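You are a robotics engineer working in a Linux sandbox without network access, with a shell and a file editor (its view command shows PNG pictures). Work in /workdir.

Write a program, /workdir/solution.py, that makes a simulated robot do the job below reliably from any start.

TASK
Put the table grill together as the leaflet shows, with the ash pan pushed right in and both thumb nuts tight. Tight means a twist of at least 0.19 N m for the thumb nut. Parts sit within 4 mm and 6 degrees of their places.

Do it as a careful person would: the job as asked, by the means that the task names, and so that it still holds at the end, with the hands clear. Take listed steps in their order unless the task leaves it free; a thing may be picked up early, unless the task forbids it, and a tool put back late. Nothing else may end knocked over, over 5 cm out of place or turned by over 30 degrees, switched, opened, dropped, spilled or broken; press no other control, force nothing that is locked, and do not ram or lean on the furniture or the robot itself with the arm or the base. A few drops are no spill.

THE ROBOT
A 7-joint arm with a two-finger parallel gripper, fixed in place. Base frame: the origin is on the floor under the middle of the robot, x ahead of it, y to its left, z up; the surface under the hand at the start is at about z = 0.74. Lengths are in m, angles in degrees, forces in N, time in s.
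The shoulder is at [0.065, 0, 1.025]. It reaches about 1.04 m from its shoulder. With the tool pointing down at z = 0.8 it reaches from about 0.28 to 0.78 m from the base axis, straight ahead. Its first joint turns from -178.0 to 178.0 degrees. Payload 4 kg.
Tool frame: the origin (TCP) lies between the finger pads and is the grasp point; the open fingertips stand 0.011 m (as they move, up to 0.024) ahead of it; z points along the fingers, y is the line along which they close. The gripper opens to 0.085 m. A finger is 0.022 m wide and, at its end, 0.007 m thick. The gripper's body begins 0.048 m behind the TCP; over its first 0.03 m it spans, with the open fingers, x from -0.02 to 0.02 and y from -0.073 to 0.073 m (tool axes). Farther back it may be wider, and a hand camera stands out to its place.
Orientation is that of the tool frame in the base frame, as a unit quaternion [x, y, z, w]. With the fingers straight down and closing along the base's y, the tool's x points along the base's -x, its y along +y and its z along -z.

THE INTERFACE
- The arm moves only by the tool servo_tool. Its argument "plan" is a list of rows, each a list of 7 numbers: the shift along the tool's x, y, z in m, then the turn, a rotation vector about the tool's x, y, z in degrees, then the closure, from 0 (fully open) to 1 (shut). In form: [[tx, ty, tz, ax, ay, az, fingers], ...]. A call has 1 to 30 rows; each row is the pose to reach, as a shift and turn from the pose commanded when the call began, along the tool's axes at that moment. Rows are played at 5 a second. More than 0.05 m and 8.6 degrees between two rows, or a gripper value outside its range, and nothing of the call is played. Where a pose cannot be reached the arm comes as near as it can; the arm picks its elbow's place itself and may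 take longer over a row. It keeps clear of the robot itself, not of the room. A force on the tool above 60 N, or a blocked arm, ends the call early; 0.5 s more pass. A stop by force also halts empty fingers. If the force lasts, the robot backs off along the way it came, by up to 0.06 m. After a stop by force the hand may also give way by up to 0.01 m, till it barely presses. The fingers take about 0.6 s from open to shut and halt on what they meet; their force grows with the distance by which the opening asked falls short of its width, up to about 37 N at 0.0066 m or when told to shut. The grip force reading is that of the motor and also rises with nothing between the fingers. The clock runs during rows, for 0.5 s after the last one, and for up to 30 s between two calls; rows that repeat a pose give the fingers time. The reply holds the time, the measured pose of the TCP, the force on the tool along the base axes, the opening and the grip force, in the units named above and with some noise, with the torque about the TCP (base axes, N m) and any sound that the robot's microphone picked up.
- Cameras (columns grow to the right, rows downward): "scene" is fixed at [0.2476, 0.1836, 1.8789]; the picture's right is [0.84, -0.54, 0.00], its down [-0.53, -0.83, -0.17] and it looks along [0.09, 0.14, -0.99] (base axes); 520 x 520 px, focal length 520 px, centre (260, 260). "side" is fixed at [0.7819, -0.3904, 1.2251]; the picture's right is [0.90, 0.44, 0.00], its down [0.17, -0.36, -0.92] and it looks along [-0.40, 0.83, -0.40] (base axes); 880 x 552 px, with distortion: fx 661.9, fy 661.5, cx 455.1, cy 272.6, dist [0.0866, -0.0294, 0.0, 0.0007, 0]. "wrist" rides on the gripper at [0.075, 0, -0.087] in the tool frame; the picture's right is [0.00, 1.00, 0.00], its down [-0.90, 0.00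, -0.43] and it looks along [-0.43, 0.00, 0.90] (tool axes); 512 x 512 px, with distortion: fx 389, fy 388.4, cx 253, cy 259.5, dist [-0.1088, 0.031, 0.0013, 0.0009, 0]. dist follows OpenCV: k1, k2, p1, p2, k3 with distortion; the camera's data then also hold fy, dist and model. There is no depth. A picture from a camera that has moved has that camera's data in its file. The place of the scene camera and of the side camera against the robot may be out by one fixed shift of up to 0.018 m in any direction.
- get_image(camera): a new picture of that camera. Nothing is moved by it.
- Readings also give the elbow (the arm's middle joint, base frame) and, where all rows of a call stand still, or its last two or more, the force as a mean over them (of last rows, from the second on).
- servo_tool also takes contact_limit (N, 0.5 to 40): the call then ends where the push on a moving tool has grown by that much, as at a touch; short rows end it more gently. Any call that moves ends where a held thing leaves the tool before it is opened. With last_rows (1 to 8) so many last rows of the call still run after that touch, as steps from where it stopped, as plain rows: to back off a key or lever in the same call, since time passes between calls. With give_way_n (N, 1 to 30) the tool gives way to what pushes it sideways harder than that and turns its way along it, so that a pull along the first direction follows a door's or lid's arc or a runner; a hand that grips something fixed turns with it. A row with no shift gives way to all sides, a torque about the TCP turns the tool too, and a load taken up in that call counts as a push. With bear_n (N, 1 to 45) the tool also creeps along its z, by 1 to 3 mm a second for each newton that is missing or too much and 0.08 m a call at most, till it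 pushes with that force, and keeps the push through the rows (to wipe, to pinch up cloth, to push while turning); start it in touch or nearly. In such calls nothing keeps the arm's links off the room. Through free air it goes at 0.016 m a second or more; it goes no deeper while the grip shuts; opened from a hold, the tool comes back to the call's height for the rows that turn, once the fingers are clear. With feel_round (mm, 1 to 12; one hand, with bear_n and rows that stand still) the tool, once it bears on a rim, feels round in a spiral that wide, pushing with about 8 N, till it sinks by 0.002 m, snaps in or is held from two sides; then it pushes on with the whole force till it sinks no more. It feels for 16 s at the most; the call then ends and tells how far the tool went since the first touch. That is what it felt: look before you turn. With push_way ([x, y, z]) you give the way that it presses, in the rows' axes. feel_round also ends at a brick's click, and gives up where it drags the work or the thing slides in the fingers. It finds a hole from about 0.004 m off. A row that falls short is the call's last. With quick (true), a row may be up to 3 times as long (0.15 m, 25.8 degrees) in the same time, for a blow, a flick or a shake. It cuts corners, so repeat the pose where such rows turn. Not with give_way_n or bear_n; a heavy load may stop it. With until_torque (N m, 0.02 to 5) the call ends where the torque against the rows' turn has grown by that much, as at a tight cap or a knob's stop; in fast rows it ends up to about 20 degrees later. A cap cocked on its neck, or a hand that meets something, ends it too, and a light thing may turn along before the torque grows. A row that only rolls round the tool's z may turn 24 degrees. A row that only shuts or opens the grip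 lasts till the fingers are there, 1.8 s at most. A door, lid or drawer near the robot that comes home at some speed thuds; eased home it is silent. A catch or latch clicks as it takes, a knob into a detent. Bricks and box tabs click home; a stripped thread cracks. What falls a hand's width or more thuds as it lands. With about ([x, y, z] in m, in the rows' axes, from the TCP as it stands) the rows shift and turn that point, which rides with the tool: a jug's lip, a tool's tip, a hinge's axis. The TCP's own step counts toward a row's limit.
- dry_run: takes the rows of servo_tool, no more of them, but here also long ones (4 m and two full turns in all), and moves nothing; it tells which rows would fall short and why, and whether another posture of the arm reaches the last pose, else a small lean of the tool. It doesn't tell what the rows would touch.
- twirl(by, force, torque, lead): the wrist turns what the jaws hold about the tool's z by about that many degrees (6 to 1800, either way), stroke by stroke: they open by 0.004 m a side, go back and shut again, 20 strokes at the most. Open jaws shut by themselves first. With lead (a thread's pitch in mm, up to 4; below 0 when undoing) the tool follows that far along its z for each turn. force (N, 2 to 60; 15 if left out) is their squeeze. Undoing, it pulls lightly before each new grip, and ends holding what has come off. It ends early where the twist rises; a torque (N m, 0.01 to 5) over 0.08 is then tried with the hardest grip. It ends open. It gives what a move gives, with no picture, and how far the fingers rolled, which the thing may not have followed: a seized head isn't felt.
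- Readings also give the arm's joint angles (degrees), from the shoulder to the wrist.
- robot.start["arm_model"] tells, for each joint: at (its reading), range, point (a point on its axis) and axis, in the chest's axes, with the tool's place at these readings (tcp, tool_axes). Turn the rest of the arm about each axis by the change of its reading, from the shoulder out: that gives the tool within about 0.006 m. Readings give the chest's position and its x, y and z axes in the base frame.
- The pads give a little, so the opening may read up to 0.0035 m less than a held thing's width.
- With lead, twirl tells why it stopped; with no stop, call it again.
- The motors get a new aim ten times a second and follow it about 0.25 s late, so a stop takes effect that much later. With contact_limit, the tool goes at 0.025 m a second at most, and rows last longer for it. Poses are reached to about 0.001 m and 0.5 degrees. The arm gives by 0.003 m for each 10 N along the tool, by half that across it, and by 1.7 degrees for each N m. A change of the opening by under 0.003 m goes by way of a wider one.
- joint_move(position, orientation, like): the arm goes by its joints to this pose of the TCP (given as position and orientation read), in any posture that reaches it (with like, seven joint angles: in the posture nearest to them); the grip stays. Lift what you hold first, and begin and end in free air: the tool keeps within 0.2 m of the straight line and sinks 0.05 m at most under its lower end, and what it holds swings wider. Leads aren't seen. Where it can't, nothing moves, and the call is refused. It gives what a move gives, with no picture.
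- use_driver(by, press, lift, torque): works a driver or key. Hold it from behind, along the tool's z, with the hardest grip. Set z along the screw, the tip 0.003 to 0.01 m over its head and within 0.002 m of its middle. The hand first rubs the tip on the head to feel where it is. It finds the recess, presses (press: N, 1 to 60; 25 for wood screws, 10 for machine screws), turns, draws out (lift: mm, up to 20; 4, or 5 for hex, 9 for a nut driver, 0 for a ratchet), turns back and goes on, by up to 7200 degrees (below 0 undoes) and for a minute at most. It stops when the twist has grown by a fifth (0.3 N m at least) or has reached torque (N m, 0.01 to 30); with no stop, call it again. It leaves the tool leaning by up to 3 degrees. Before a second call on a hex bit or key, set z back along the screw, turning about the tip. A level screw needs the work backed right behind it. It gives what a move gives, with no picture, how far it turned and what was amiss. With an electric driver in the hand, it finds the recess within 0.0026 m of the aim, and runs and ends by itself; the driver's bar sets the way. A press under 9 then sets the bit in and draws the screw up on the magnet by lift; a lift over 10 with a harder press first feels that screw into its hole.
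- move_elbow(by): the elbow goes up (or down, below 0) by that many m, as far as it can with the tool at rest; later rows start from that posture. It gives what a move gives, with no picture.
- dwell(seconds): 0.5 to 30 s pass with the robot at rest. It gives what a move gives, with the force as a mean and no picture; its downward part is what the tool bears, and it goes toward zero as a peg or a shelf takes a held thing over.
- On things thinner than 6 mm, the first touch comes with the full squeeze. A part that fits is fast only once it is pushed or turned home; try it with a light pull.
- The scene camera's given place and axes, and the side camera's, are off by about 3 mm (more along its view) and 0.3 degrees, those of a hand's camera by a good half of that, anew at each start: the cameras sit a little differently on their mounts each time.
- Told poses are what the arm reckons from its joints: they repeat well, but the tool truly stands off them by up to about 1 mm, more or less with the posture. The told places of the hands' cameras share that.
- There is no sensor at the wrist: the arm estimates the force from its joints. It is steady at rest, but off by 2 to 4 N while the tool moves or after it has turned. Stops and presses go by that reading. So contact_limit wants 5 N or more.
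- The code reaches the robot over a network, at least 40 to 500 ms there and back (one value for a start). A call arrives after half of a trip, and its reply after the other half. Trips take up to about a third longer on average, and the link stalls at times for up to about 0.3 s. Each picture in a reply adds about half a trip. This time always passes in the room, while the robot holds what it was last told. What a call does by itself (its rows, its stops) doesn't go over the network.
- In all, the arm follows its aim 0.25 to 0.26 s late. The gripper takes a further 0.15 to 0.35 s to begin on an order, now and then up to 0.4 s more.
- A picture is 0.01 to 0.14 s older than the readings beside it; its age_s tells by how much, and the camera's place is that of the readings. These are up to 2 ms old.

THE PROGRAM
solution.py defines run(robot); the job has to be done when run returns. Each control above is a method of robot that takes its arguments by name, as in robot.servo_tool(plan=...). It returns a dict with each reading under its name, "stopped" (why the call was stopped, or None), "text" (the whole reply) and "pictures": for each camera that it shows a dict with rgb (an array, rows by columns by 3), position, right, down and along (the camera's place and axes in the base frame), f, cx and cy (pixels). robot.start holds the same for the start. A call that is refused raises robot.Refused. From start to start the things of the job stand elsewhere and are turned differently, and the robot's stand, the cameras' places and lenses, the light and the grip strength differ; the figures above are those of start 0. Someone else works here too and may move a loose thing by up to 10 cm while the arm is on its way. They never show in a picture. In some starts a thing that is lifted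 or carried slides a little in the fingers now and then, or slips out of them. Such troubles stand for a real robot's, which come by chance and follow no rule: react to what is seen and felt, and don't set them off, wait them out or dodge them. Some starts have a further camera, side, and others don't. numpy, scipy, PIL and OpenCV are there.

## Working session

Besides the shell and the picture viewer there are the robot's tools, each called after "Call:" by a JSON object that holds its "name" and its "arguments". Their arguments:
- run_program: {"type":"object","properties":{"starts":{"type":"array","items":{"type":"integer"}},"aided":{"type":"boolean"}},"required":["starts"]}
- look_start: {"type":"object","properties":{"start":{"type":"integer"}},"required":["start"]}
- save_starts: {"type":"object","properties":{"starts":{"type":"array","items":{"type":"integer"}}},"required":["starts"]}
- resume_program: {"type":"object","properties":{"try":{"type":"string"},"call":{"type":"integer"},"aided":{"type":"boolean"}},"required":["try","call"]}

Start 0 reads:
time_s: 0.0
position: [0.0806, 0.4525, 1.0337]
orientation: [0.0, 1.0, 0.001, 0.0]
wrist_force: [0.0, 0.0, 0.0]
wrist_torque: [0.0, 0.0, 0.0]
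width: 0.0853
gripper_force: 0.0
joint angles: [86.0, 20.6, -1.7, 83.3, 0.6, 76.0, 92.3]
elbow: [0.0759, 0.147, 1.419]
chest position: [-0.0, -0.0003, 1.0249]
chest axes: [[1.0, 0.0004, 0.0], [-0.0004, 1.0, 0.0], [0.0, 0.0, 1.0]]
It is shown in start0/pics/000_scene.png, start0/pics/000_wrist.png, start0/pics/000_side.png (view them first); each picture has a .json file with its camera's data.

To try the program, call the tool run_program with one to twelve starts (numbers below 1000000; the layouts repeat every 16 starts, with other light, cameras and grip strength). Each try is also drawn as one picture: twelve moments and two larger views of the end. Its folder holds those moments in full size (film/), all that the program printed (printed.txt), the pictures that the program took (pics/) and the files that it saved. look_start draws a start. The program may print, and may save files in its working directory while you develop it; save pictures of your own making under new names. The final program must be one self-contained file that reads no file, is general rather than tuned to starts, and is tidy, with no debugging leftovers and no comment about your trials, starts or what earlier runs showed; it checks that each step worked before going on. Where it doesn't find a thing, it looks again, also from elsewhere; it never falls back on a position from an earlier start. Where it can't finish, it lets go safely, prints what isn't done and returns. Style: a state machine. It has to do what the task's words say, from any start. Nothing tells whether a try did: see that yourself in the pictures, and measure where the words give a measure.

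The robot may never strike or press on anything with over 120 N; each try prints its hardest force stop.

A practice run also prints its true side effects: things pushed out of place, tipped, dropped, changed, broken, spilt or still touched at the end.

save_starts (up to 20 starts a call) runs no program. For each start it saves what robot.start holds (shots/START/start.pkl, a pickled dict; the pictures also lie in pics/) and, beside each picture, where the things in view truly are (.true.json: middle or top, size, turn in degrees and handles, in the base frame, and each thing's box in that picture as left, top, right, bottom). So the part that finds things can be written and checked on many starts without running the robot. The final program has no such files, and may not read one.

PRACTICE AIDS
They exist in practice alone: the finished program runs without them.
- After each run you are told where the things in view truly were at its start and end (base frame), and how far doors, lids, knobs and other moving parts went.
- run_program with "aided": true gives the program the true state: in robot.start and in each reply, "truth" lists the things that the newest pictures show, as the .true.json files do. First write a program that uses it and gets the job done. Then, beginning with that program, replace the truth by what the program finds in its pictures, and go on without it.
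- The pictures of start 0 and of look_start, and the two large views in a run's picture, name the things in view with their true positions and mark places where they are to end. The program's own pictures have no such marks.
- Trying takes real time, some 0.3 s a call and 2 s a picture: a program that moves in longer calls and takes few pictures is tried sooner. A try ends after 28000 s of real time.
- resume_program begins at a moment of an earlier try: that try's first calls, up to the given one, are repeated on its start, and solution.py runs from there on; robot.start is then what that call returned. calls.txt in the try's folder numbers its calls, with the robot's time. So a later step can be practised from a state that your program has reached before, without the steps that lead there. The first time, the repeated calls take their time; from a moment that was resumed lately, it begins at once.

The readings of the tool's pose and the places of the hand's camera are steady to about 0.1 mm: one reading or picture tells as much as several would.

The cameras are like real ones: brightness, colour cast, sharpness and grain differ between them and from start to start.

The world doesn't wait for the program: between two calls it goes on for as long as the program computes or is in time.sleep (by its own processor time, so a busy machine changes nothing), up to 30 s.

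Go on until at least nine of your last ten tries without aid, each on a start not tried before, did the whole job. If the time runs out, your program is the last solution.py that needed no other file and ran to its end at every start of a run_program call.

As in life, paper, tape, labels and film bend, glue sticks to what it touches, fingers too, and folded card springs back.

```bash
cd /workdir && ls -laR . | head -60 && for f in start0/pics/*.json; do echo $f; cat $f; echo; done; nproc; free -g; python3 -V; pip list 2>/dev/null
```

```text
.:
total 16
drwxr-xr-x  4 agent agent 4096 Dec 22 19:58 .
drwxr-xr-x 22 root  root  4096 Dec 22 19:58 ..
drwxr-xr-x  2 agent agent 4096 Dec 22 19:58 pics
drwxr-xr-x  3 agent agent 4096 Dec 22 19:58 start0

./pics:
total 8
drwxr-xr-x 2 agent agent 4096 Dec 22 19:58 .
drwxr-xr-x 4 agent agent 4096 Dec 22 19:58 ..

./start0:
total 12
drwxr-xr-x 3 agent agent 4096 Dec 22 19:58 .
drwxr-xr-x 4 agent agent 4096 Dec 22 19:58 ..
drwxr-xr-x 2 agent agent 4096 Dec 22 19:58 pics

./start0/pics:
total 1404
drwxr-xr-x 2 agent agent   4096 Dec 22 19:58 .
drwxr-xr-x 3 agent agent   4096 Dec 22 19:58 ..
-rw-r--r-- 1 agent agent    196 Jan  1  1970 000_scene.json
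-rw-r--r-- 1 agent agent 403761 Jan  1  1970 000_scene.png
-rw-r--r-- 1 agent agent    272 Jan  1  1970 000_side.json
-rw-r--r-- 1 agent agent 670508 Jan  1  1970 000_side.png
-rw-r--r-- 1 agent agent    268 Jan  1  1970 000_wrist.json
-rw-r--r-- 1 agent agent 337962 Jan  1  1970 000_wrist.png
start0/pics/000_scene.json
{"position": [0.2476, 0.1836, 1.8789], "right": [0.8413, -0.5405, 0.0], "down": [-0.5328, -0.8294, -0.1682], "along": [0.0909, 0.1416, -0.9857], "f": 520.4, "cx": 260.0, "cy": 260.0, "age_s": 0.1}
start0/pics/000_side.json
{"position": [0.7819, -0.3904, 1.2251], "right": [0.8997, 0.4366, 0.0], "down": [0.1737, -0.358, -0.9174], "along": [-0.4005, 0.8254, -0.3979], "f": 661.9, "cx": 455.1, "cy": 272.6, "fy": 661.5, "dist": [0.0866, -0.0294, 0.0, 0.0007, 0], "model": "radial", "age_s": 0.099}
start0/pics/000_wrist.json
{"position": [0.0063, 0.4522, 1.121], "right": [0.0, 1.0, 0.0012], "down": [0.9034, -0.0006, 0.4287], "along": [0.4287, 0.0011, -0.9034], "f": 389.0, "cx": 253.0, "cy": 259.5, "fy": 388.4, "dist": [-0.1088, 0.031, 0.0013, 0.0009, 0], "model": "radial", "age_s": 0.072}
2
               total        used        free      shared  buff/cache   available
Mem:               3           0           3           0           0           3
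Swap:              0           0           0
Python 3.13.15
```

View /workdir/start0/pics/000_scene.png

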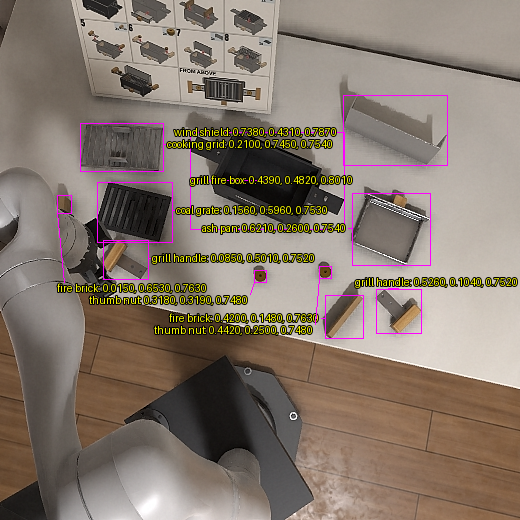

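View /workdir/start0/pics/000_wrist.png

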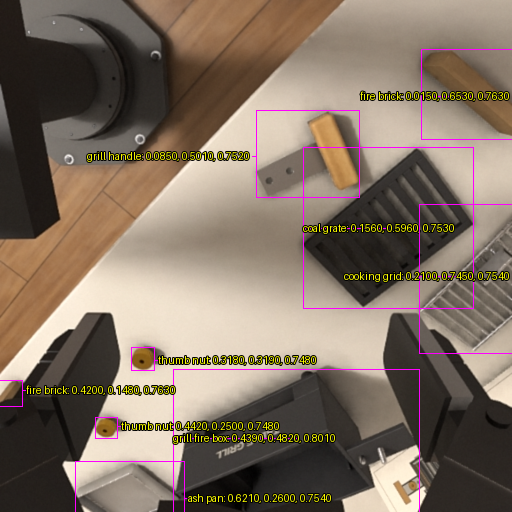

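View /workdir/start0/pics/000_side.png

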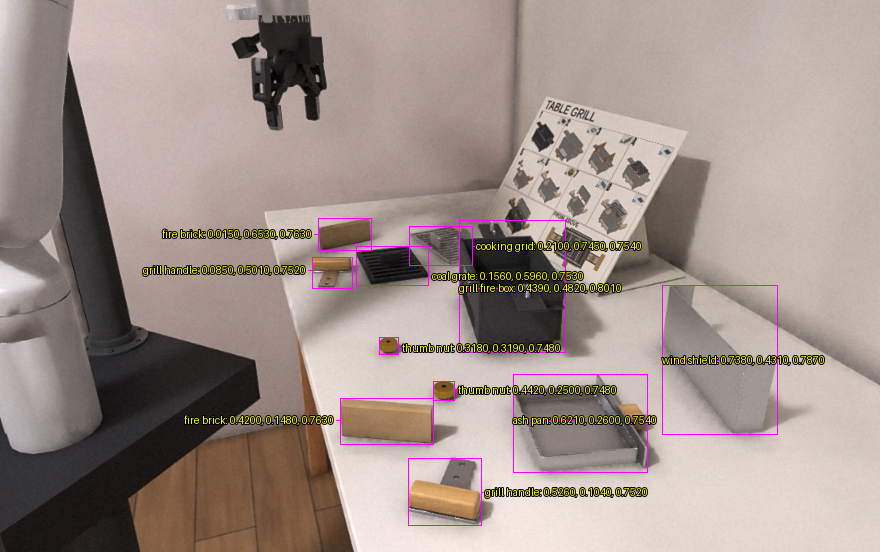

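Call:
{"name": "save_starts", "arguments": {"starts": [0,1,2,3,4,5,6,7,8,9,10,11,12,13,14,15]}}

```text
shots/0: start.pkl, pics/000_scene.true.json, pics/000_wrist.true.json, pics/000_side.true.json
shots/1: start.pkl, pics/000_scene.true.json, pics/000_wrist.true.json, pics/000_side.true.json
shots/2: start.pkl, pics/000_scene.true.json, pics/000_wrist.true.json, pics/000_side.true.json
shots/3: start.pkl, pics/000_scene.true.json, pics/000_wrist.true.json, pics/000_side.true.json
shots/4: start.pkl, pics/000_scene.true.json, pics/000_wrist.true.json, pics/000_side.true.json
shots/5: start.pkl, pics/000_scene.true.json, pics/000_wrist.true.json, pics/000_side.true.json
shots/6: start.pkl, pics/000_scene.true.json, pics/000_wrist.true.json, pics/000_side.true.json
shots/7: start.pkl, pics/000_scene.true.json, pics/000_wrist.true.json, pics/000_side.true.json
shots/8: start.pkl, pics/000_scene.true.json, pics/000_wrist.true.json, pics/000_side.true.json
shots/9: start.pkl, pics/000_scene.true.json, pics/000_wrist.true.json, pics/000_side.true.json
shots/10: start.pkl, pics/000_scene.true.json, pics/000_wrist.true.json, pics/000_side.true.json
shots/11: start.pkl, pics/000_scene.true.json, pics/000_wrist.true.json, pics/000_side.true.json
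shots/12: start.pkl, pics/000_scene.true.json, pics/000_wrist.true.json, pics/000_side.true.json
shots/13: start.pkl, pics/000_scene.true.json, pics/000_wrist.true.json, pics/000_side.true.json
shots/14: start.pkl, pics/000_scene.true.json, pics/000_wrist.true.json, pics/000_side.true.json
shots/15: start.pkl, pics/000_scene.true.json, pics/000_wrist.true.json, pics/000_side.true.json
```

```bash
cd /workdir && ls -R shots | head -40; python3 -c "
import numpy, scipy, cv2, PIL
print(numpy.__version__, scipy.__version__, cv2.__version__, PIL.__version__)"; python3 -c "import matplotlib" ; python3 -c "import torch"; python3 -c "import sklearn"; python3 -c "import numba"; which gcc g++ cc
```

```text
shots:
0
1
10
11
12
13
14
15
2
3
4
5
6
7
8
9

shots/0:
pics
start.pkl

shots/0/pics:
000_scene.json
000_scene.png
000_scene.true.json
000_side.json
000_side.png
000_side.true.json
000_wrist.json
000_wrist.png
000_wrist.true.json

shots/1:
pics
start.pkl

shots/1/pics:
000_scene.json
000_scene.png
2.3.5 1.16.1 4.12.0 12.3.0Traceback (most recent call last):
  File "<string>", line 1, in <module>
    import matplotlib
ModuleNotFoundError: No module named 'matplotlib'
Traceback (most recent call last):
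  File "<string>", line 1, in <module>
    import torch
ModuleNotFoundError: No module named 'torch'
Traceback (most recent call last):
  File "<string>", line 1, in <module>
    import sklearn
ModuleNotFoundError: No module named 'sklearn'
Traceback (most recent call last):
  File "<string>", line 1, in <module>
    import numba
ModuleNotFoundError: No module named 'numba'
which: no gcc in (/usr/local/sbin:/usr/local/bin:/usr/sbin:/usr/bin:/sbin:/bin)
which: no g++ in (/usr/local/sbin:/usr/local/bin:/usr/sbin:/usr/bin:/sbin:/bin)
which: no cc in (/usr/local/sbin:/usr/local/bin:/usr/sbin:/usr/bin:/sbin:/bin)
```

```bash
cd /workdir && cat shots/0/pics/000_scene.true.json; echo; python3 -c "
import pickle
d=pickle.load(open('shots/0/start.pkl','rb'))
for k,v in d.items():
    if k=='pictures':
        for c,p in v.items(): print(c,{a:(b if a!='rgb' else b.shape) for a,b in p.items()})
    else: print(k,repr(v))
"; ls shots/*/pics | grep -c side.png
python3 -c "
from PIL import Image
for h in range(2):
    W=Image.new('RGB',(520*4,520*2))
    for i in range(8):
        W.paste(Image.open(f'shots/{i+8*h}/pics/000_scene.png'),(520*(i%4),520*(i//4)))
    W.save(f'/tmp/m{h}.png')
"
```

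```text
{"time_s": 0.0, "things": [{"name": "grill fire box", "centre": [0.439, 0.482, 0.801], "size": [0.336, 0.129, 0.123], "yaw": -57.0, "tilt": 0, "foot_top_z": [0.74, 0.863], "box": [190, 132, 344, 229]}, {"name": "ash pan", "centre": [0.621, 0.26, 0.754], "size": [0.148, 0.14, 0.028], "yaw": 125.0, "tilt": 0, "foot_top_z": [0.74, 0.768], "box": [352, 193, 430, 265]}, {"name": "coal grate", "centre": [0.156, 0.596, 0.753], "size": [0.148, 0.106, 0.026], "yaw": -46.0, "tilt": 0, "foot_top_z": [0.74, 0.766], "box": [97, 182, 172, 242]}, {"name": "cooking grid", "centre": [0.21, 0.745, 0.754], "size": [0.186, 0.106, 0.028], "yaw": -36.0, "tilt": 0, "foot_top_z": [0.74, 0.768], "box": [80, 123, 163, 171]}, {"name": "wind shield", "centre": [0.738, 0.431, 0.787], "size": [0.21, 0.035, 0.095], "yaw": 121.0, "tilt": 0, "foot_top_z": [0.74, 0.835], "box": [343, 95, 447, 165]}, {"name": "fire brick", "centre": [0.015, 0.653, 0.763], "size": [0.014, 0.106, 0.046], "yaw": 148.0, "tilt": 0, "foot_top_z": [0.74, 0.786], "box": [57, 195, 71, 213]}, {"name": "grill handle", "centre": [0.085, 0.501, 0.752], "size": [0.086, 0.07, 0.024], "yaw": 117.0, "tilt": 0, "foot_top_z": [0.74, 0.764], "box": [103, 240, 148, 279]}, {"name": "fire brick", "centre": [0.42, 0.148, 0.763], "size": [0.014, 0.106, 0.046], "yaw": -72.0, "tilt": 0, "foot_top_z": [0.74, 0.786], "box": [325, 295, 363, 338]}, {"name": "grill handle", "centre": [0.526, 0.104, 0.752], "size": [0.086, 0.07, 0.024], "yaw": -79.0, "tilt": 0, "foot_top_z": [0.74, 0.764], "box": [376, 289, 421, 333]}, {"name": "thumb nut", "centre": [0.318, 0.319, 0.748], "size": [0.027, 0.027, 0.016], "yaw": -144.0, "tilt": 0, "foot_top_z": [0.74, 0.756], "box": [254, 270, 266, 282]}, {"name": "thumb nut", "centre": [0.442, 0.25, 0.748], "size":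 [0.027, 0.027, 0.016], "yaw": -138.0, "tilt": 0, "foot_top_z": [0.74, 0.756], "box": [319, 266, 331, 278]}]}
stopped None
text 'time_s: 0.0\nposition: [0.0806, 0.4525, 1.0337]\norientation: [0.0, 1.0, 0.001, 0.0]\nwrist_force: [0.0, 0.0, 0.0]\nwrist_torque: [0.0, 0.0, 0.0]\nwidth: 0.0853\ngripper_force: 0.0\njoint angles: [86.0, 20.6, -1.7, 83.3, 0.6, 76.0, 92.3]\nelbow: [0.0759, 0.147, 1.419]\nchest position: [-0.0, -0.0003, 1.0249]\nchest axes: [[1.0, 0.0004, 0.0], [-0.0004, 1.0, 0.0], [0.0, 0.0, 1.0]]'
time_s 0.0
position [0.0806, 0.4525, 1.0337]
orientation [0.0, 1.0, 0.001, 0.0]
wrist_force [0.0, 0.0, 0.0]
wrist_torque [0.0, 0.0, 0.0]
width 0.0853
gripper_force 0.0
joint angles [86.0, 20.6, -1.7, 83.3, 0.6, 76.0, 92.3]
elbow [0.0759, 0.147, 1.419]
chest position [-0.0, -0.0003, 1.0249]
chest axes [[1.0, 0.0004, 0.0], [-0.0004, 1.0, 0.0], [0.0, 0.0, 1.0]]
scene {'position': array([0.2476, 0.1836, 1.8789]), 'right': array([ 0.8413, -0.5405,  0.    ]), 'down': array([-0.5328, -0.8294, -0.1682]), 'along': array([ 0.0909,  0.1416, -0.9857]), 'f': 520.4, 'cx': 260.0, 'cy': 260.0, 'age_s': 0.1, 'rgb': (520, 520, 3)}
wrist {'position': array([0.0063, 0.4522, 1.121 ]), 'right': array([0.    , 1.    , 0.0012]), 'down': array([ 9.034e-01, -6.000e-04,  4.287e-01]), 'along': array([ 0.4287,  0.0011, -0.9034]), 'f': 389.0, 'cx': 253.0, 'cy': 259.5, 'fy': 388.4, 'dist': array([-0.1088,  0.031 ,  0.0013,  0.0009,  0.    ]), 'model': 'radial', 'age_s': 0.072, 'rgb': (512, 512, 3)}
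side {'position': array([ 0.7819, -0.3904,  1.2251]), 'right': array([0.8997, 0.4366, 0.    ]), 'down': array([ 0.1737, -0.358 , -0.9174]), 'along': array([-0.4005,  0.8254, -0.3979]), 'f': 661.9, 'cx': 455.1, 'cy': 272.6, 'fy': 661.5, 'dist': array([ 0.0866, -0.0294,  0.    ,  0.0007,  0.    ]), 'model': 'radial', 'age_s': 0.099, 'rgb': (552, 880, 3)}
arm_model {'at': [85.96, 20.59, -1.75, 83.35, 0.61, 76.02, 92.27], 'range': [[-175.0, 175.0], [-126.0, 126.0], [-175.0, 175.0], [2.0, 145.0], [-175.0, 175.0], [-117.0, 117.0], [-175.0, 175.0]], 'point': [[0.06, 0.0, -0.1284], [0.0654, -0.0004, 0.0], [0.0769, 0.073, 0.1969], [0.0758, 0.147, 0.394], [0.0774, 0.3494, 0.3439], [0.0812, 0.4522, 0.3184], [0.081, 0.4524, 0.1509]], 'axis': [[0.0, 0.0, 1.0], [-0.9975, 0.0705, 0.0], [-0.0248, -0.3508, -0.9361], [-0.9991, 0.042, 0.0107], [-0.0382, -0.9699, 0.2407], [-0.9992, 0.0394, 0.0004], [0.0004, -0.001, 1.0]], 'slides': [False, False, False, False, False, False, False], 'tcp': [0.081, 0.4525, 0.0089], 'tool_axes': [[-1.0, -0.0001, 0.0004], [-0.0001, 1.0, 0.001], [-0.0004, 0.001, -1.0]]}
16
```

View /tmp/m0.png

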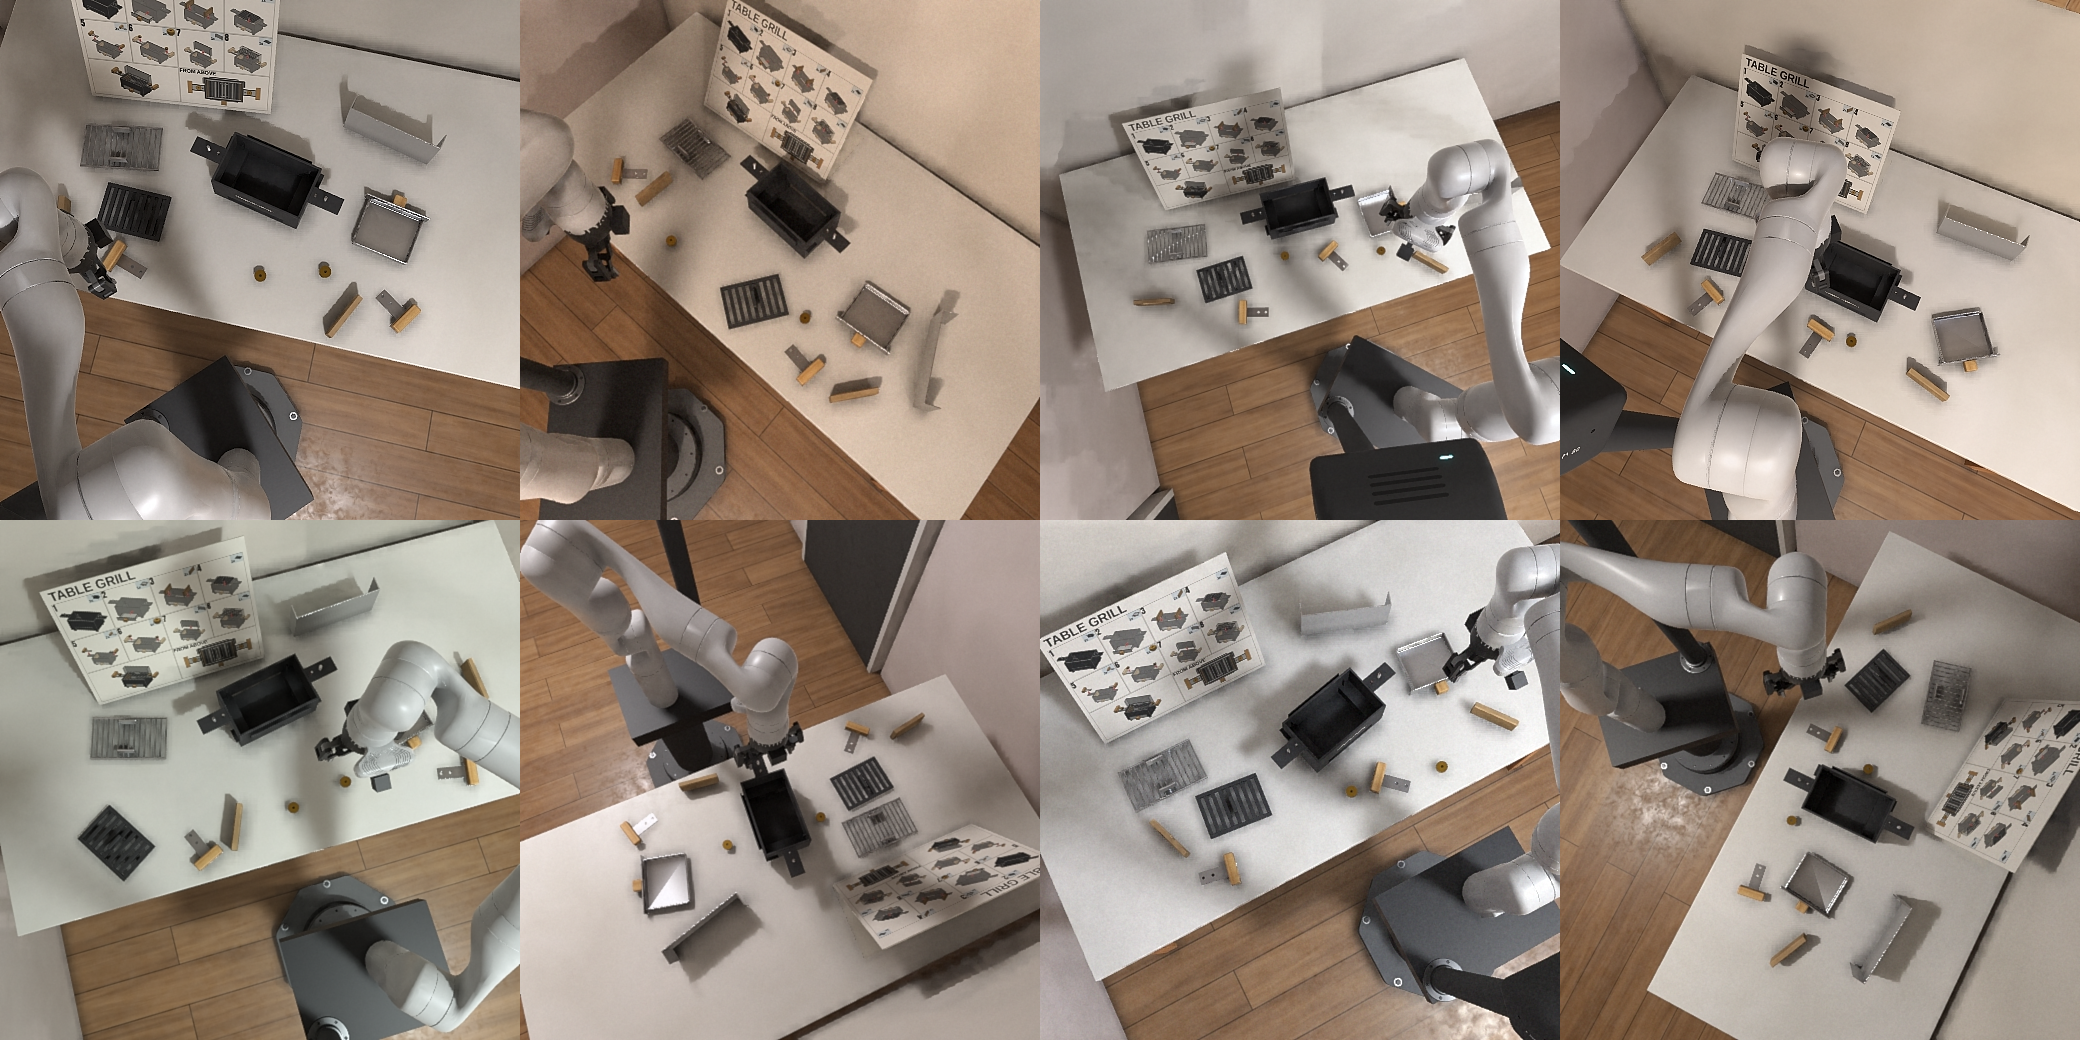

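View /tmp/m1.png

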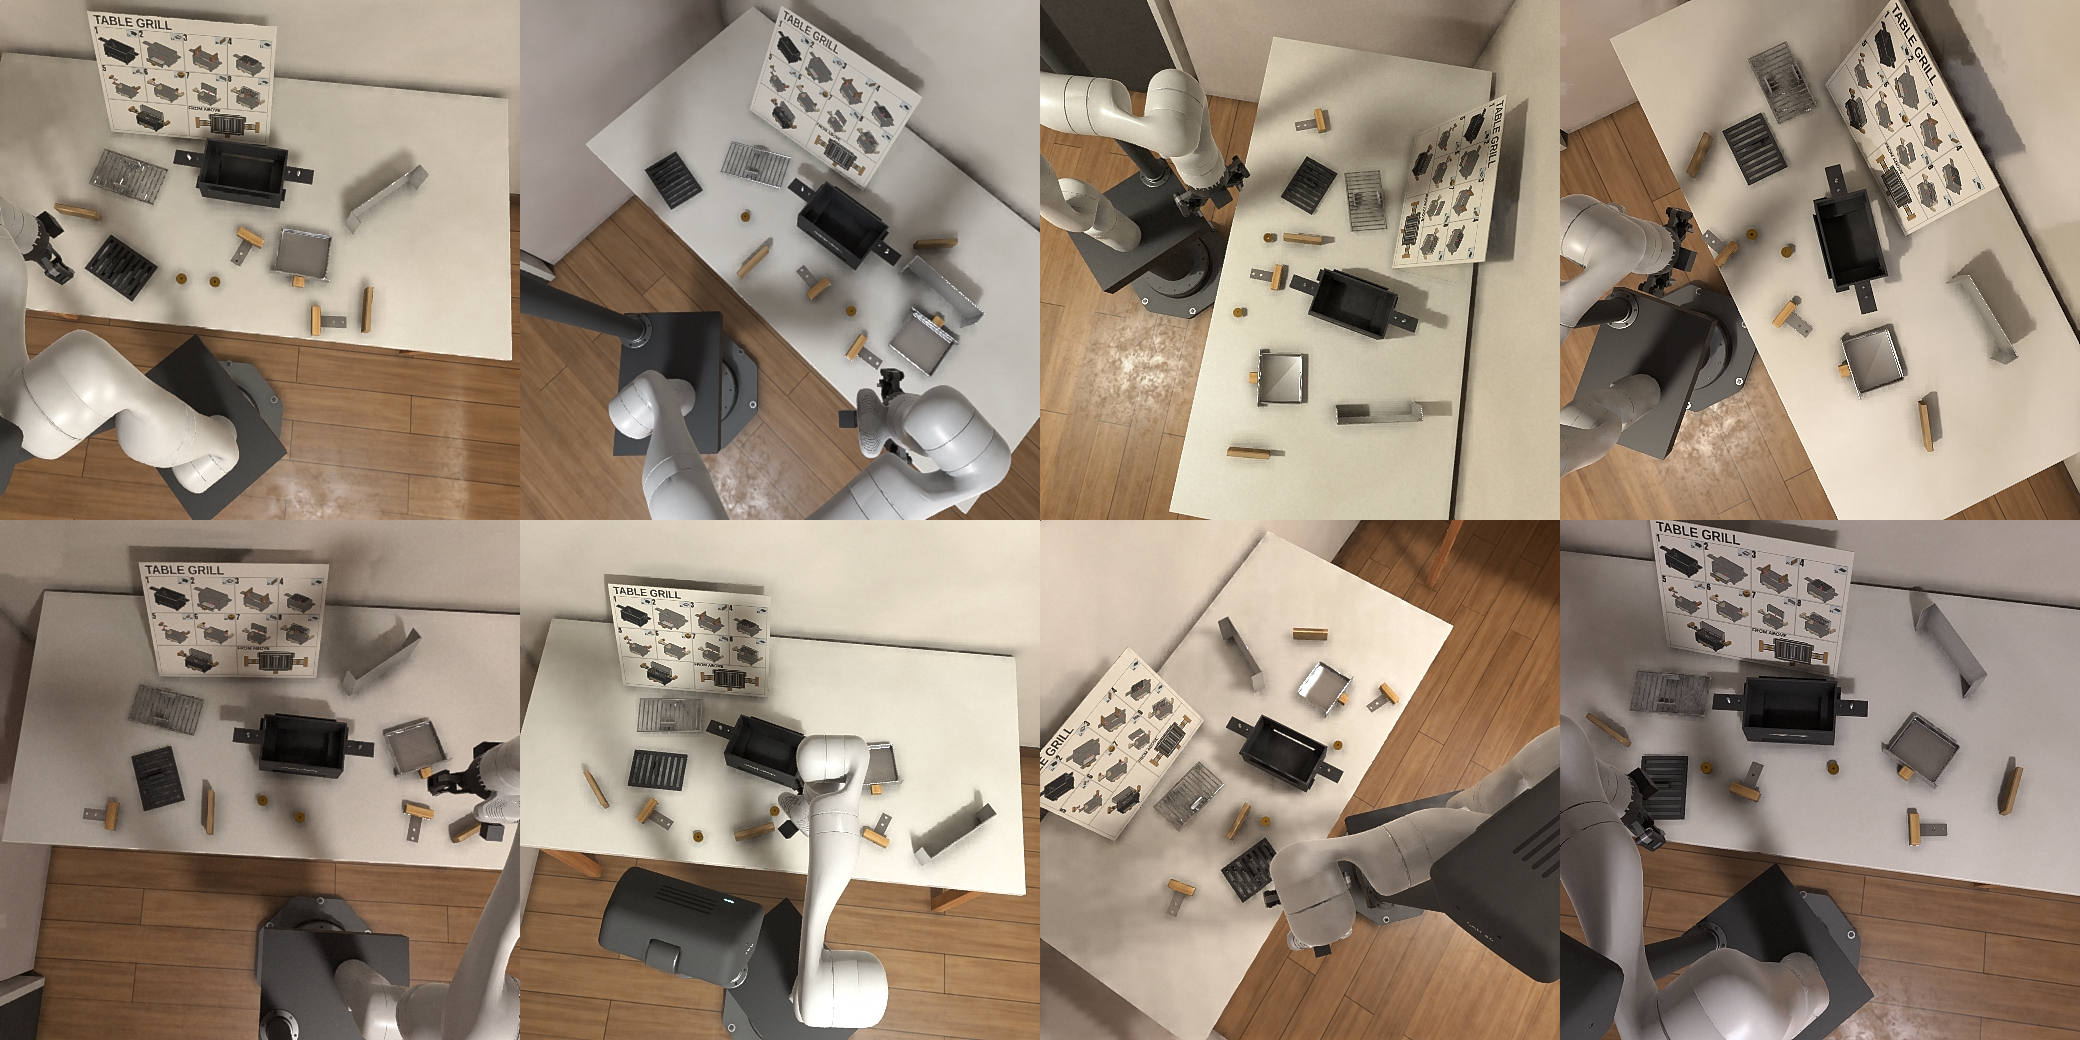

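```bash
cd /workdir && python3 -c "
import json,glob,pickle,numpy as np
for s in range(16):
    T={}
    for f in glob.glob(f'shots/{s}/pics/*.true.json'):
        for t in json.load(open(f))['things']:
            T[(t['name'],tuple(t['centre']))]=t
    d=pickle.load(open(f'shots/{s}/start.pkl','rb'))
    print('--',s,d['position'],d['orientation'],d['joint angles'],list(d['pictures']), d['pictures']['scene']['position'], d['pictures']['scene']['f'], d['pictures']['wrist']['f'],d['pictures']['wrist']['rgb'].shape)
    print('   '+' | '.join('%s %.2f,%.2f r%.2f y%d'%(t['name'].split()[-1],*t['centre'][:2],np.hypot(t['centre'][0]-.065,t['centre'][1]),t['yaw']) for k,t in sorted(T.items())))
    print('   ',set((t['name'].split()[-1],tuple(t['size']),t['foot_top_z'][0]) for t in T.values() if t['name'] in('grill fire box','fire brick','wind shield')))
"
```

```text
-- 0 [0.0806, 0.4525, 1.0337] [0.0, 1.0, 0.001, 0.0] [86.0, 20.6, -1.7, 83.3, 0.6, 76.0, 92.3] ['scene', 'wrist', 'side'] [0.2476 0.1836 1.8789] 520.4 389.0 (512, 512, 3)
   pan 0.62,0.26 r0.61 y125 | grate 0.16,0.60 r0.60 y-46 | grid 0.21,0.74 r0.76 y-36 | brick 0.01,0.65 r0.65 y148 | brick 0.42,0.15 r0.38 y-72 | box 0.44,0.48 r0.61 y-57 | handle 0.09,0.50 r0.50 y117 | handle 0.53,0.10 r0.47 y-79 | nut 0.32,0.32 r0.41 y-144 | nut 0.44,0.25 r0.45 y-138 | shield 0.74,0.43 r0.80 y121
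    {('box', (0.336, 0.129, 0.123), 0.74), ('brick', (0.014, 0.106, 0.046), 0.74), ('shield', (0.21, 0.035, 0.095), 0.74)}
-- 1 [0.1591, 0.341, 1.1077] [0.001, 1.0, 0.0, -0.001] [73.2, 5.7, -0.3, 89.0, -0.1, 85.3, 106.4] ['scene', 'wrist', 'side'] [0.429  0.0085 1.8635] 483.2 389.0 (512, 512, 3)
   pan 0.66,0.27 r0.65 y-41 | grate 0.38,0.34 r0.46 y-170 | grid 0.24,0.78 r0.80 y-50 | brick 0.14,0.65 r0.65 y-48 | brick 0.59,0.10 r0.53 y96 | box 0.49,0.54 r0.69 y131 | handle 0.07,0.71 r0.71 y175 | handle 0.48,0.18 r0.46 y-53 | nut 0.18,0.51 r0.52 y-163 | nut 0.50,0.28 r0.52 y160 | shield 0.78,0.16 r0.73 y69
    {('box', (0.336, 0.129, 0.123), 0.74), ('brick', (0.014, 0.106, 0.046), 0.74), ('shield', (0.21, 0.035, 0.095), 0.74)}
-- 2 [0.3828, 0.2548, 1.1204] [-0.001, 1.0, 0.0, 0.0] [30.5, 13.8, -10.1, 77.2, 2.4, 89.2, 139.6] ['scene', 'wrist', 'side'] [0.0577 0.3315 1.9568] 407.5 389.0 (512, 512, 3)
   pan 0.54,0.30 r0.56 y45 | grate 0.13,0.64 r0.65 y-45 | grid 0.16,0.83 r0.83 y124 | brick -0.03,0.79 r0.79 y-149 | brick 0.46,0.12 r0.41 y177 | box 0.41,0.54 r0.64 y132 | handle 0.08,0.52 r0.52 y118 | handle 0.34,0.37 r0.46 y73 | nut 0.28,0.51 r0.56 y126 | nut 0.42,0.26 r0.44 y-80 | shield 0.72,0.07 r0.66 y126
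    {('box', (0.336, 0.129, 0.123), 0.74), ('brick', (0.014, 0.106, 0.046), 0.74), ('shield', (0.21, 0.035, 0.095), 0.74)}
-- 3 [0.279, 0.3652, 1.0872] [0.0, 1.0, 0.0, -0.001] [58.3, 15.6, -0.7, 80.5, 0.1, 83.9, 121.0] ['scene', 'wrist', 'side'] [0.1974 0.078  1.8761] 462.7 389.0 (512, 512, 3)
   pan 0.60,0.15 r0.55 y-11 | grate 0.11,0.59 r0.59 y-35 | grid 0.19,0.74 r0.75 y142 | brick -0.04,0.65 r0.66 y112 | brick 0.47,0.09 r0.41 y-148 | box 0.39,0.39 r0.51 y-46 | handle 0.02,0.48 r0.48 y22 | handle 0.25,0.29 r0.34 y35 | nut 0.14,0.42 r0.43 y147 | nut 0.34,0.25 r0.37 y105 | shield 0.75,0.39 r0.79 y137
    {('box', (0.336, 0.129, 0.123), 0.74), ('brick', (0.014, 0.106, 0.046), 0.74), ('shield', (0.21, 0.035, 0.095), 0.74)}
-- 4 [0.4908, -0.0042, 1.0342] [0.001, 1.0, 0.001, 0.001] [-44.9, 48.6, -94.1, 86.0, 48.7, 95.6, 135.0] ['scene', 'wrist', 'side'] [0.3198 0.1977 1.9041] 499.0 389.0 (512, 512, 3)
   pan 0.57,-0.20 r0.55 y-77 | grate 0.48,0.52 r0.66 y33 | grid 0.71,0.43 r0.78 y-106 | brick 0.44,0.24 r0.44 y68 | brick 0.62,-0.40 r0.69 y93 | box 0.69,0.09 r0.63 y101 | handle 0.42,0.33 r0.48 y-155 | handle 0.42,-0.29 r0.46 y-101 | nut 0.45,0.10 r0.39 y-4 | nut 0.47,-0.03 r0.41 y71 | shield 0.88,-0.12 r0.83 y95
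    {('box', (0.336, 0.129, 0.123), 0.74), ('brick', (0.014, 0.106, 0.046), 0.74), ('shield', (0.21, 0.035, 0.095), 0.74)}
-- 5 [0.479, 0.1775, 1.0216] [0.0, 1.0, 0.0, 0.0] [-4.0, 26.8, -41.8, 83.5, 18.0, 76.6, 141.0] ['scene', 'wrist', 'side'] [0.8054 0.0598 1.8438] 411.8 389.0 (512, 512, 3)
   pan 0.59,-0.18 r0.55 y-14 | grate 0.55,0.42 r0.64 y-86 | grid 0.68,0.41 r0.74 y-90 | brick 0.38,0.01 r0.31 y-7 | brick 0.45,0.62 r0.73 y10 | box 0.55,0.15 r0.51 y176 | handle 0.42,0.46 r0.58 y135 | handle 0.42,-0.18 r0.40 y-73 | nut 0.56,0.01 r0.50 y-179 | nut 0.59,0.28 r0.60 y71 | shield 0.74,-0.10 r0.68 y105
    {('box', (0.336, 0.129, 0.123), 0.74), ('brick', (0.014, 0.106, 0.046), 0.74), ('shield', (0.21, 0.035, 0.095), 0.74)}
-- 6 [0.4455, -0.1127, 1.0704] [-0.002, 1.0, 0.001, 0.0] [-1.3, 12.7, 19.5, 88.0, -4.4, 80.1, -158.6] ['scene', 'wrist', 'side'] [0.1746 0.3928 2.1627] 639.3 389.0 (512, 512, 3)
   pan 0.57,-0.17 r0.53 y-96 | grate 0.49,0.40 r0.58 y-96 | grid 0.63,0.51 r0.76 y90 | brick 0.39,-0.23 r0.40 y-54 | brick 0.48,0.56 r0.70 y-70 | box 0.55,0.12 r0.50 y-77 | handle 0.37,0.50 r0.58 y-101 | handle 0.37,0.06 r0.31 y47 | nut 0.35,-0.06 r0.29 y82 | nut 0.39,0.15 r0.36 y-96 | shield 0.78,-0.04 r0.71 y70
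    {('box', (0.336, 0.129, 0.123), 0.74), ('brick', (0.014, 0.106, 0.046), 0.74), ('shield', (0.21, 0.035, 0.095), 0.74)}
-- 7 [0.212, 0.4076, 1.1033] [0.001, 1.0, 0.0, 0.0] [67.3, 16.8, -2.9, 75.9, 0.8, 87.3, 109.8] ['scene', 'wrist', 'side'] [0.4599 0.3721 1.9018] 438.8 389.0 (512, 512, 3)
   pan 0.63,0.29 r0.63 y40 | grate 0.16,0.62 r0.63 y-64 | grid 0.25,0.78 r0.81 y-30 | brick 0.02,0.70 r0.70 y-174 | brick 0.75,0.18 r0.71 y-160 | box 0.45,0.44 r0.58 y47 | handle 0.25,0.43 r0.47 y46 | handle 0.57,0.15 r0.52 y-36 | nut 0.38,0.52 r0.60 y-112 | nut 0.45,0.28 r0.47 y-81 | shield 0.79,0.41 r0.83 y-51
    {('box', (0.336, 0.129, 0.123), 0.74), ('brick', (0.014, 0.106, 0.046), 0.74), ('shield', (0.21, 0.035, 0.095), 0.74)}
-- 8 [0.0612, 0.456, 1.0347] [-0.001, 1.0, 0.0, 0.0] [88.1, 21.0, -2.3, 82.6, 0.9, 76.5, 89.6] ['scene', 'wrist', 'side'] [0.2353 0.0537 1.8962] 477.7 389.0 (512, 512, 3)
   pan 0.48,0.19 r0.46 y-49 | grate 0.12,0.46 r0.46 y107 | grid 0.27,0.65 r0.68 y-58 | brick 0.12,0.64 r0.64 y-140 | brick 0.52,0.00 r0.45 y-46 | box 0.49,0.44 r0.61 y132 | handle 0.38,0.31 r0.44 y21 | handle 0.43,0.04 r0.37 y139 | nut 0.22,0.34 r0.38 y-3 | nut 0.28,0.28 r0.35 y36 | shield 0.73,0.17 r0.69 y-4
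    {('box', (0.336, 0.129, 0.123), 0.74), ('brick', (0.014, 0.106, 0.046), 0.74), ('shield', (0.21, 0.035, 0.095), 0.74)}
-- 9 [0.5017, -0.017, 1.0655] [0.0, 1.0, 0.0, 0.0] [131.1, -45.4, 85.6, 82.5, 45.9, 98.4, 141.2] ['scene', 'wrist', 'side'] [0.3046 0.0467 1.8494] 424.8 389.0 (512, 512, 3)
   pan 0.69,0.13 r0.64 y140 | grate 0.02,0.59 r0.60 y-57 | grid 0.26,0.64 r0.67 y162 | brick 0.25,0.34 r0.39 y134 | brick 0.74,0.38 r0.78 y-89 | box 0.49,0.43 r0.60 y-40 | handle 0.40,0.29 r0.45 y-51 | handle 0.54,0.10 r0.48 y142 | nut 0.23,0.47 r0.50 y164 | nut 0.51,0.21 r0.49 y-101 | shield 0.73,0.25 r0.71 y-45
    {('box', (0.336, 0.129, 0.123), 0.74), ('brick', (0.014, 0.106, 0.046), 0.74), ('shield', (0.21, 0.035, 0.095), 0.74)}
-- 10 [0.2692, 0.2628, 1.1199] [-0.001, 1.0, 0.0, 0.0] [50.7, 3.0, -0.5, 89.9, 0.0, 87.1, 128.8] ['scene', 'wrist', 'side'] [0.5882 0.2245 1.917 ] 426.3 389.0 (512, 512, 3)
   pan 0.63,0.13 r0.58 y-36 | grate 0.23,0.52 r0.55 y-66 | grid 0.37,0.63 r0.70 y-30 | brick 0.36,0.41 r0.50 y138 | brick 0.74,-0.03 r0.68 y141 | box 0.59,0.41 r0.66 y35 | handle 0.07,0.64 r0.64 y66 | handle 0.39,0.27 r0.42 y45 | nut 0.30,0.33 r0.41 y-127 | nut 0.43,0.15 r0.39 y70 | shield 0.84,0.30 r0.83 y-123
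    {('box', (0.336, 0.129, 0.123), 0.74), ('brick', (0.014, 0.106, 0.046), 0.74), ('shield', (0.21, 0.035, 0.095), 0.74)}
-- 11 [0.1307, 0.3529, 1.0853] [0.0, 1.0, 0.0, 0.0] [78.0, 6.7, -0.4, 92.0, 0.0, 81.2, 101.6] ['scene', 'wrist', 'side'] [0.3904 0.3699 1.9318] 495.1 389.0 (512, 512, 3)
   pan 0.55,0.25 r0.54 y-53 | grate 0.12,0.64 r0.65 y-45 | grid 0.13,0.82 r0.82 y134 | brick 0.00,0.58 r0.59 y175 | brick 0.72,0.15 r0.67 y-153 | box 0.41,0.50 r0.60 y123 | handle 0.11,0.39 r0.39 y-23 | handle 0.35,0.28 r0.40 y160 | nut 0.18,0.44 r0.46 y-52 | nut 0.28,0.43 r0.48 y-73 | shield 0.75,0.43 r0.81 y-41
    {('box', (0.336, 0.129, 0.123), 0.74), ('brick', (0.014, 0.106, 0.046), 0.74), ('shield', (0.21, 0.035, 0.095), 0.74)}
-- 12 [0.446, -0.1111, 1.1106] [0.0, 1.0, 0.0, 0.0] [-1.9, 12.0, 18.5, 81.5, -3.8, 87.1, -159.7] ['scene', 'wrist', 'side'] [0.273  0.2195 1.9137] 470.4 389.0 (512, 512, 3)
   pan 0.62,-0.15 r0.57 y-70 | grate 0.52,0.51 r0.68 y19 | grid 0.70,0.50 r0.81 y-101 | brick 0.42,-0.28 r0.46 y32 | brick 0.43,0.36 r0.52 y-88 | box 0.61,0.15 r0.56 y-93 | handle 0.41,0.64 r0.73 y-93 | handle 0.43,-0.15 r0.40 y-11 | nut 0.43,0.14 r0.40 y61 | nut 0.47,0.24 r0.47 y30 | shield 0.84,-0.05 r0.78 y128
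    {('box', (0.336, 0.129, 0.123), 0.74), ('brick', (0.014, 0.106, 0.046), 0.74), ('shield', (0.21, 0.035, 0.095), 0.74)}
-- 13 [0.276, 0.2561, 1.1286] [0.0, 1.0, 0.001, 0.0] [48.9, 2.8, -0.7, 88.4, 0.0, 88.7, 130.4] ['scene', 'wrist', 'side'] [0.027  0.0542 2.211 ] 571.2 389.0 (512, 512, 3)
   pan 0.56,0.33 r0.60 y-33 | grate 0.11,0.71 r0.71 y-45 | grid 0.23,0.82 r0.84 y-39 | brick -0.05,0.76 r0.77 y-7 | brick 0.20,0.40 r0.42 y67 | box 0.37,0.54 r0.62 y-60 | handle 0.03,0.60 r0.60 y109 | handle 0.47,0.20 r0.45 y-158 | nut 0.08,0.48 r0.48 y-110 | nut 0.28,0.41 r0.46 y-179 | shield 0.59,0.06 r0.53 y174
    {('box', (0.336, 0.129, 0.123), 0.74), ('brick', (0.014, 0.106, 0.046), 0.74), ('shield', (0.21, 0.035, 0.095), 0.74)}
-- 14 [0.0028, 0.3769, 1.1227] [0.0, 1.0, 0.001, 0.0] [97.8, 9.1, -0.8, 82.4, 0.2, 88.4, 81.4] ['scene', 'wrist', 'side'] [0.0044 0.3772 1.8772] 410.9 389.0 (512, 512, 3)
   pan 0.55,0.17 r0.51 y-48 | grate 0.08,0.49 r0.50 y-67 | grid 0.32,0.63 r0.68 y125 | brick 0.21,0.51 r0.53 y-131 | brick 0.73,0.18 r0.69 y165 | box 0.36,0.35 r0.46 y49 | handle 0.05,0.71 r0.71 y-33 | handle 0.48,0.03 r0.41 y-66 | nut 0.20,0.44 r0.46 y86 | nut 0.37,0.19 r0.36 y109 | shield 0.70,0.40 r0.75 y-163
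    {('box', (0.336, 0.129, 0.123), 0.74), ('brick', (0.014, 0.106, 0.046), 0.74), ('shield', (0.21, 0.035, 0.095), 0.74)}
-- 15 [0.0465, 0.3737, 1.0694] [-0.001, 1.0, 0.0, 0.0] [91.9, 8.9, 0.0, 92.4, 0.0, 78.7, 88.2] ['scene', 'wrist', 'side'] [0.1806 0.0984 1.8781] 509.3 389.0 (512, 512, 3)
   pan 0.57,0.21 r0.55 y-75 | grate 0.06,0.51 r0.51 y53 | grid 0.20,0.69 r0.71 y-43 | brick 0.04,0.69 r0.69 y-162 | brick 0.67,0.02 r0.61 y-57 | box 0.39,0.46 r0.57 y-40 | handle 0.23,0.40 r0.43 y-149 | handle 0.47,0.07 r0.42 y143 | nut 0.16,0.48 r0.50 y-51 | nut 0.39,0.31 r0.45 y-133 | shield 0.78,0.36 r0.80 y-96
    {('box', (0.336, 0.129, 0.123), 0.74), ('brick', (0.014, 0.106, 0.046), 0.74), ('shield', (0.21, 0.035, 0.095), 0.74)}
```

```bash
mkdir -p /workdir/dev && cd /workdir && cat > dev/cam.py <<'E'
import numpy as np, cv2, json
from PIL import Image
def load(path):
    c=json.load(open(path.replace('.png','.json')))
    for k in ('position','right','down','along'): c[k]=np.array(c[k],float)
    c['rgb']=np.array(Image.open(path).convert('RGB'))
    return c
def KD(c):
    return np.array([[c['f'],0,c['cx']],[0,c.get('fy',c['f']),c['cy']],[0,0,1.]]),np.array(c.get('dist',[0]*5),float)
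def R(c): return np.array([c['right'],c['down'],c['along']])
def ray(c,uv):
    K,D=KD(c)
    n=cv2.undistortPointsIter(np.array(uv,float).reshape(-1,1,2),K,D,None,None,(3,40,1e-9)).reshape(-1,2)
    d=np.c_[n,np.ones(len(n))]@R(c)
    return d/np.linalg.norm(d,axis=1,keepdims=True)
def proj(c,P):
    K,D=KD(c)
    q=(np.array(P,float).reshape(-1,3)-c['position'])@R(c).T
    return cv2.projectPoints(q,np.zeros(3),np.zeros(3),K,D)[0].reshape(-1,2)
def onz(c,uv,z):
    d=ray(c,uv); return c['position']+d*((z-c['position'][2])/d[:,2:3])
def tri(obs):
    A=np.zeros((3,3));b=np.zeros(3)
    for c,uv in obs:
        d=ray(c,uv)[0];M=np.eye(3)-np.outer(d,d);A+=M;b+=M@c['position']
    return np.linalg.solve(A,b)
E
python3 -c "
import sys; sys.path.insert(0,'dev')
from cam import *
s=load('shots/0/pics/000_scene.png');d=load('shots/0/pics/000_side.png')
br=tri([(s,(270,110)),(d,(599,295))]);print(br, onz(s,[(93,95),(270,110)],br[2]))
s=load('shots/8/pics/000_scene.png');d=load('shots/8/pics/000_side.png')
Image.open('shots/8/pics/000_side.png').save('/tmp/a.png')
"
python3 -c "
from PIL import Image
W=Image.new('RGB',(440*4,276*4))
for i in range(16):
    W.paste(Image.open(f'/workdir/shots/{i}/pics/000_side.png').resize((440,276)),(440*(i%4),276*(i//4)))
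W.save(f'/tmp/m0.png')
"
```

```text
[0.56004159 0.63007111 0.74477476] [[0.23525673 0.88670124 0.74477476]
 [0.56300052 0.63167474 0.74477476]]
```

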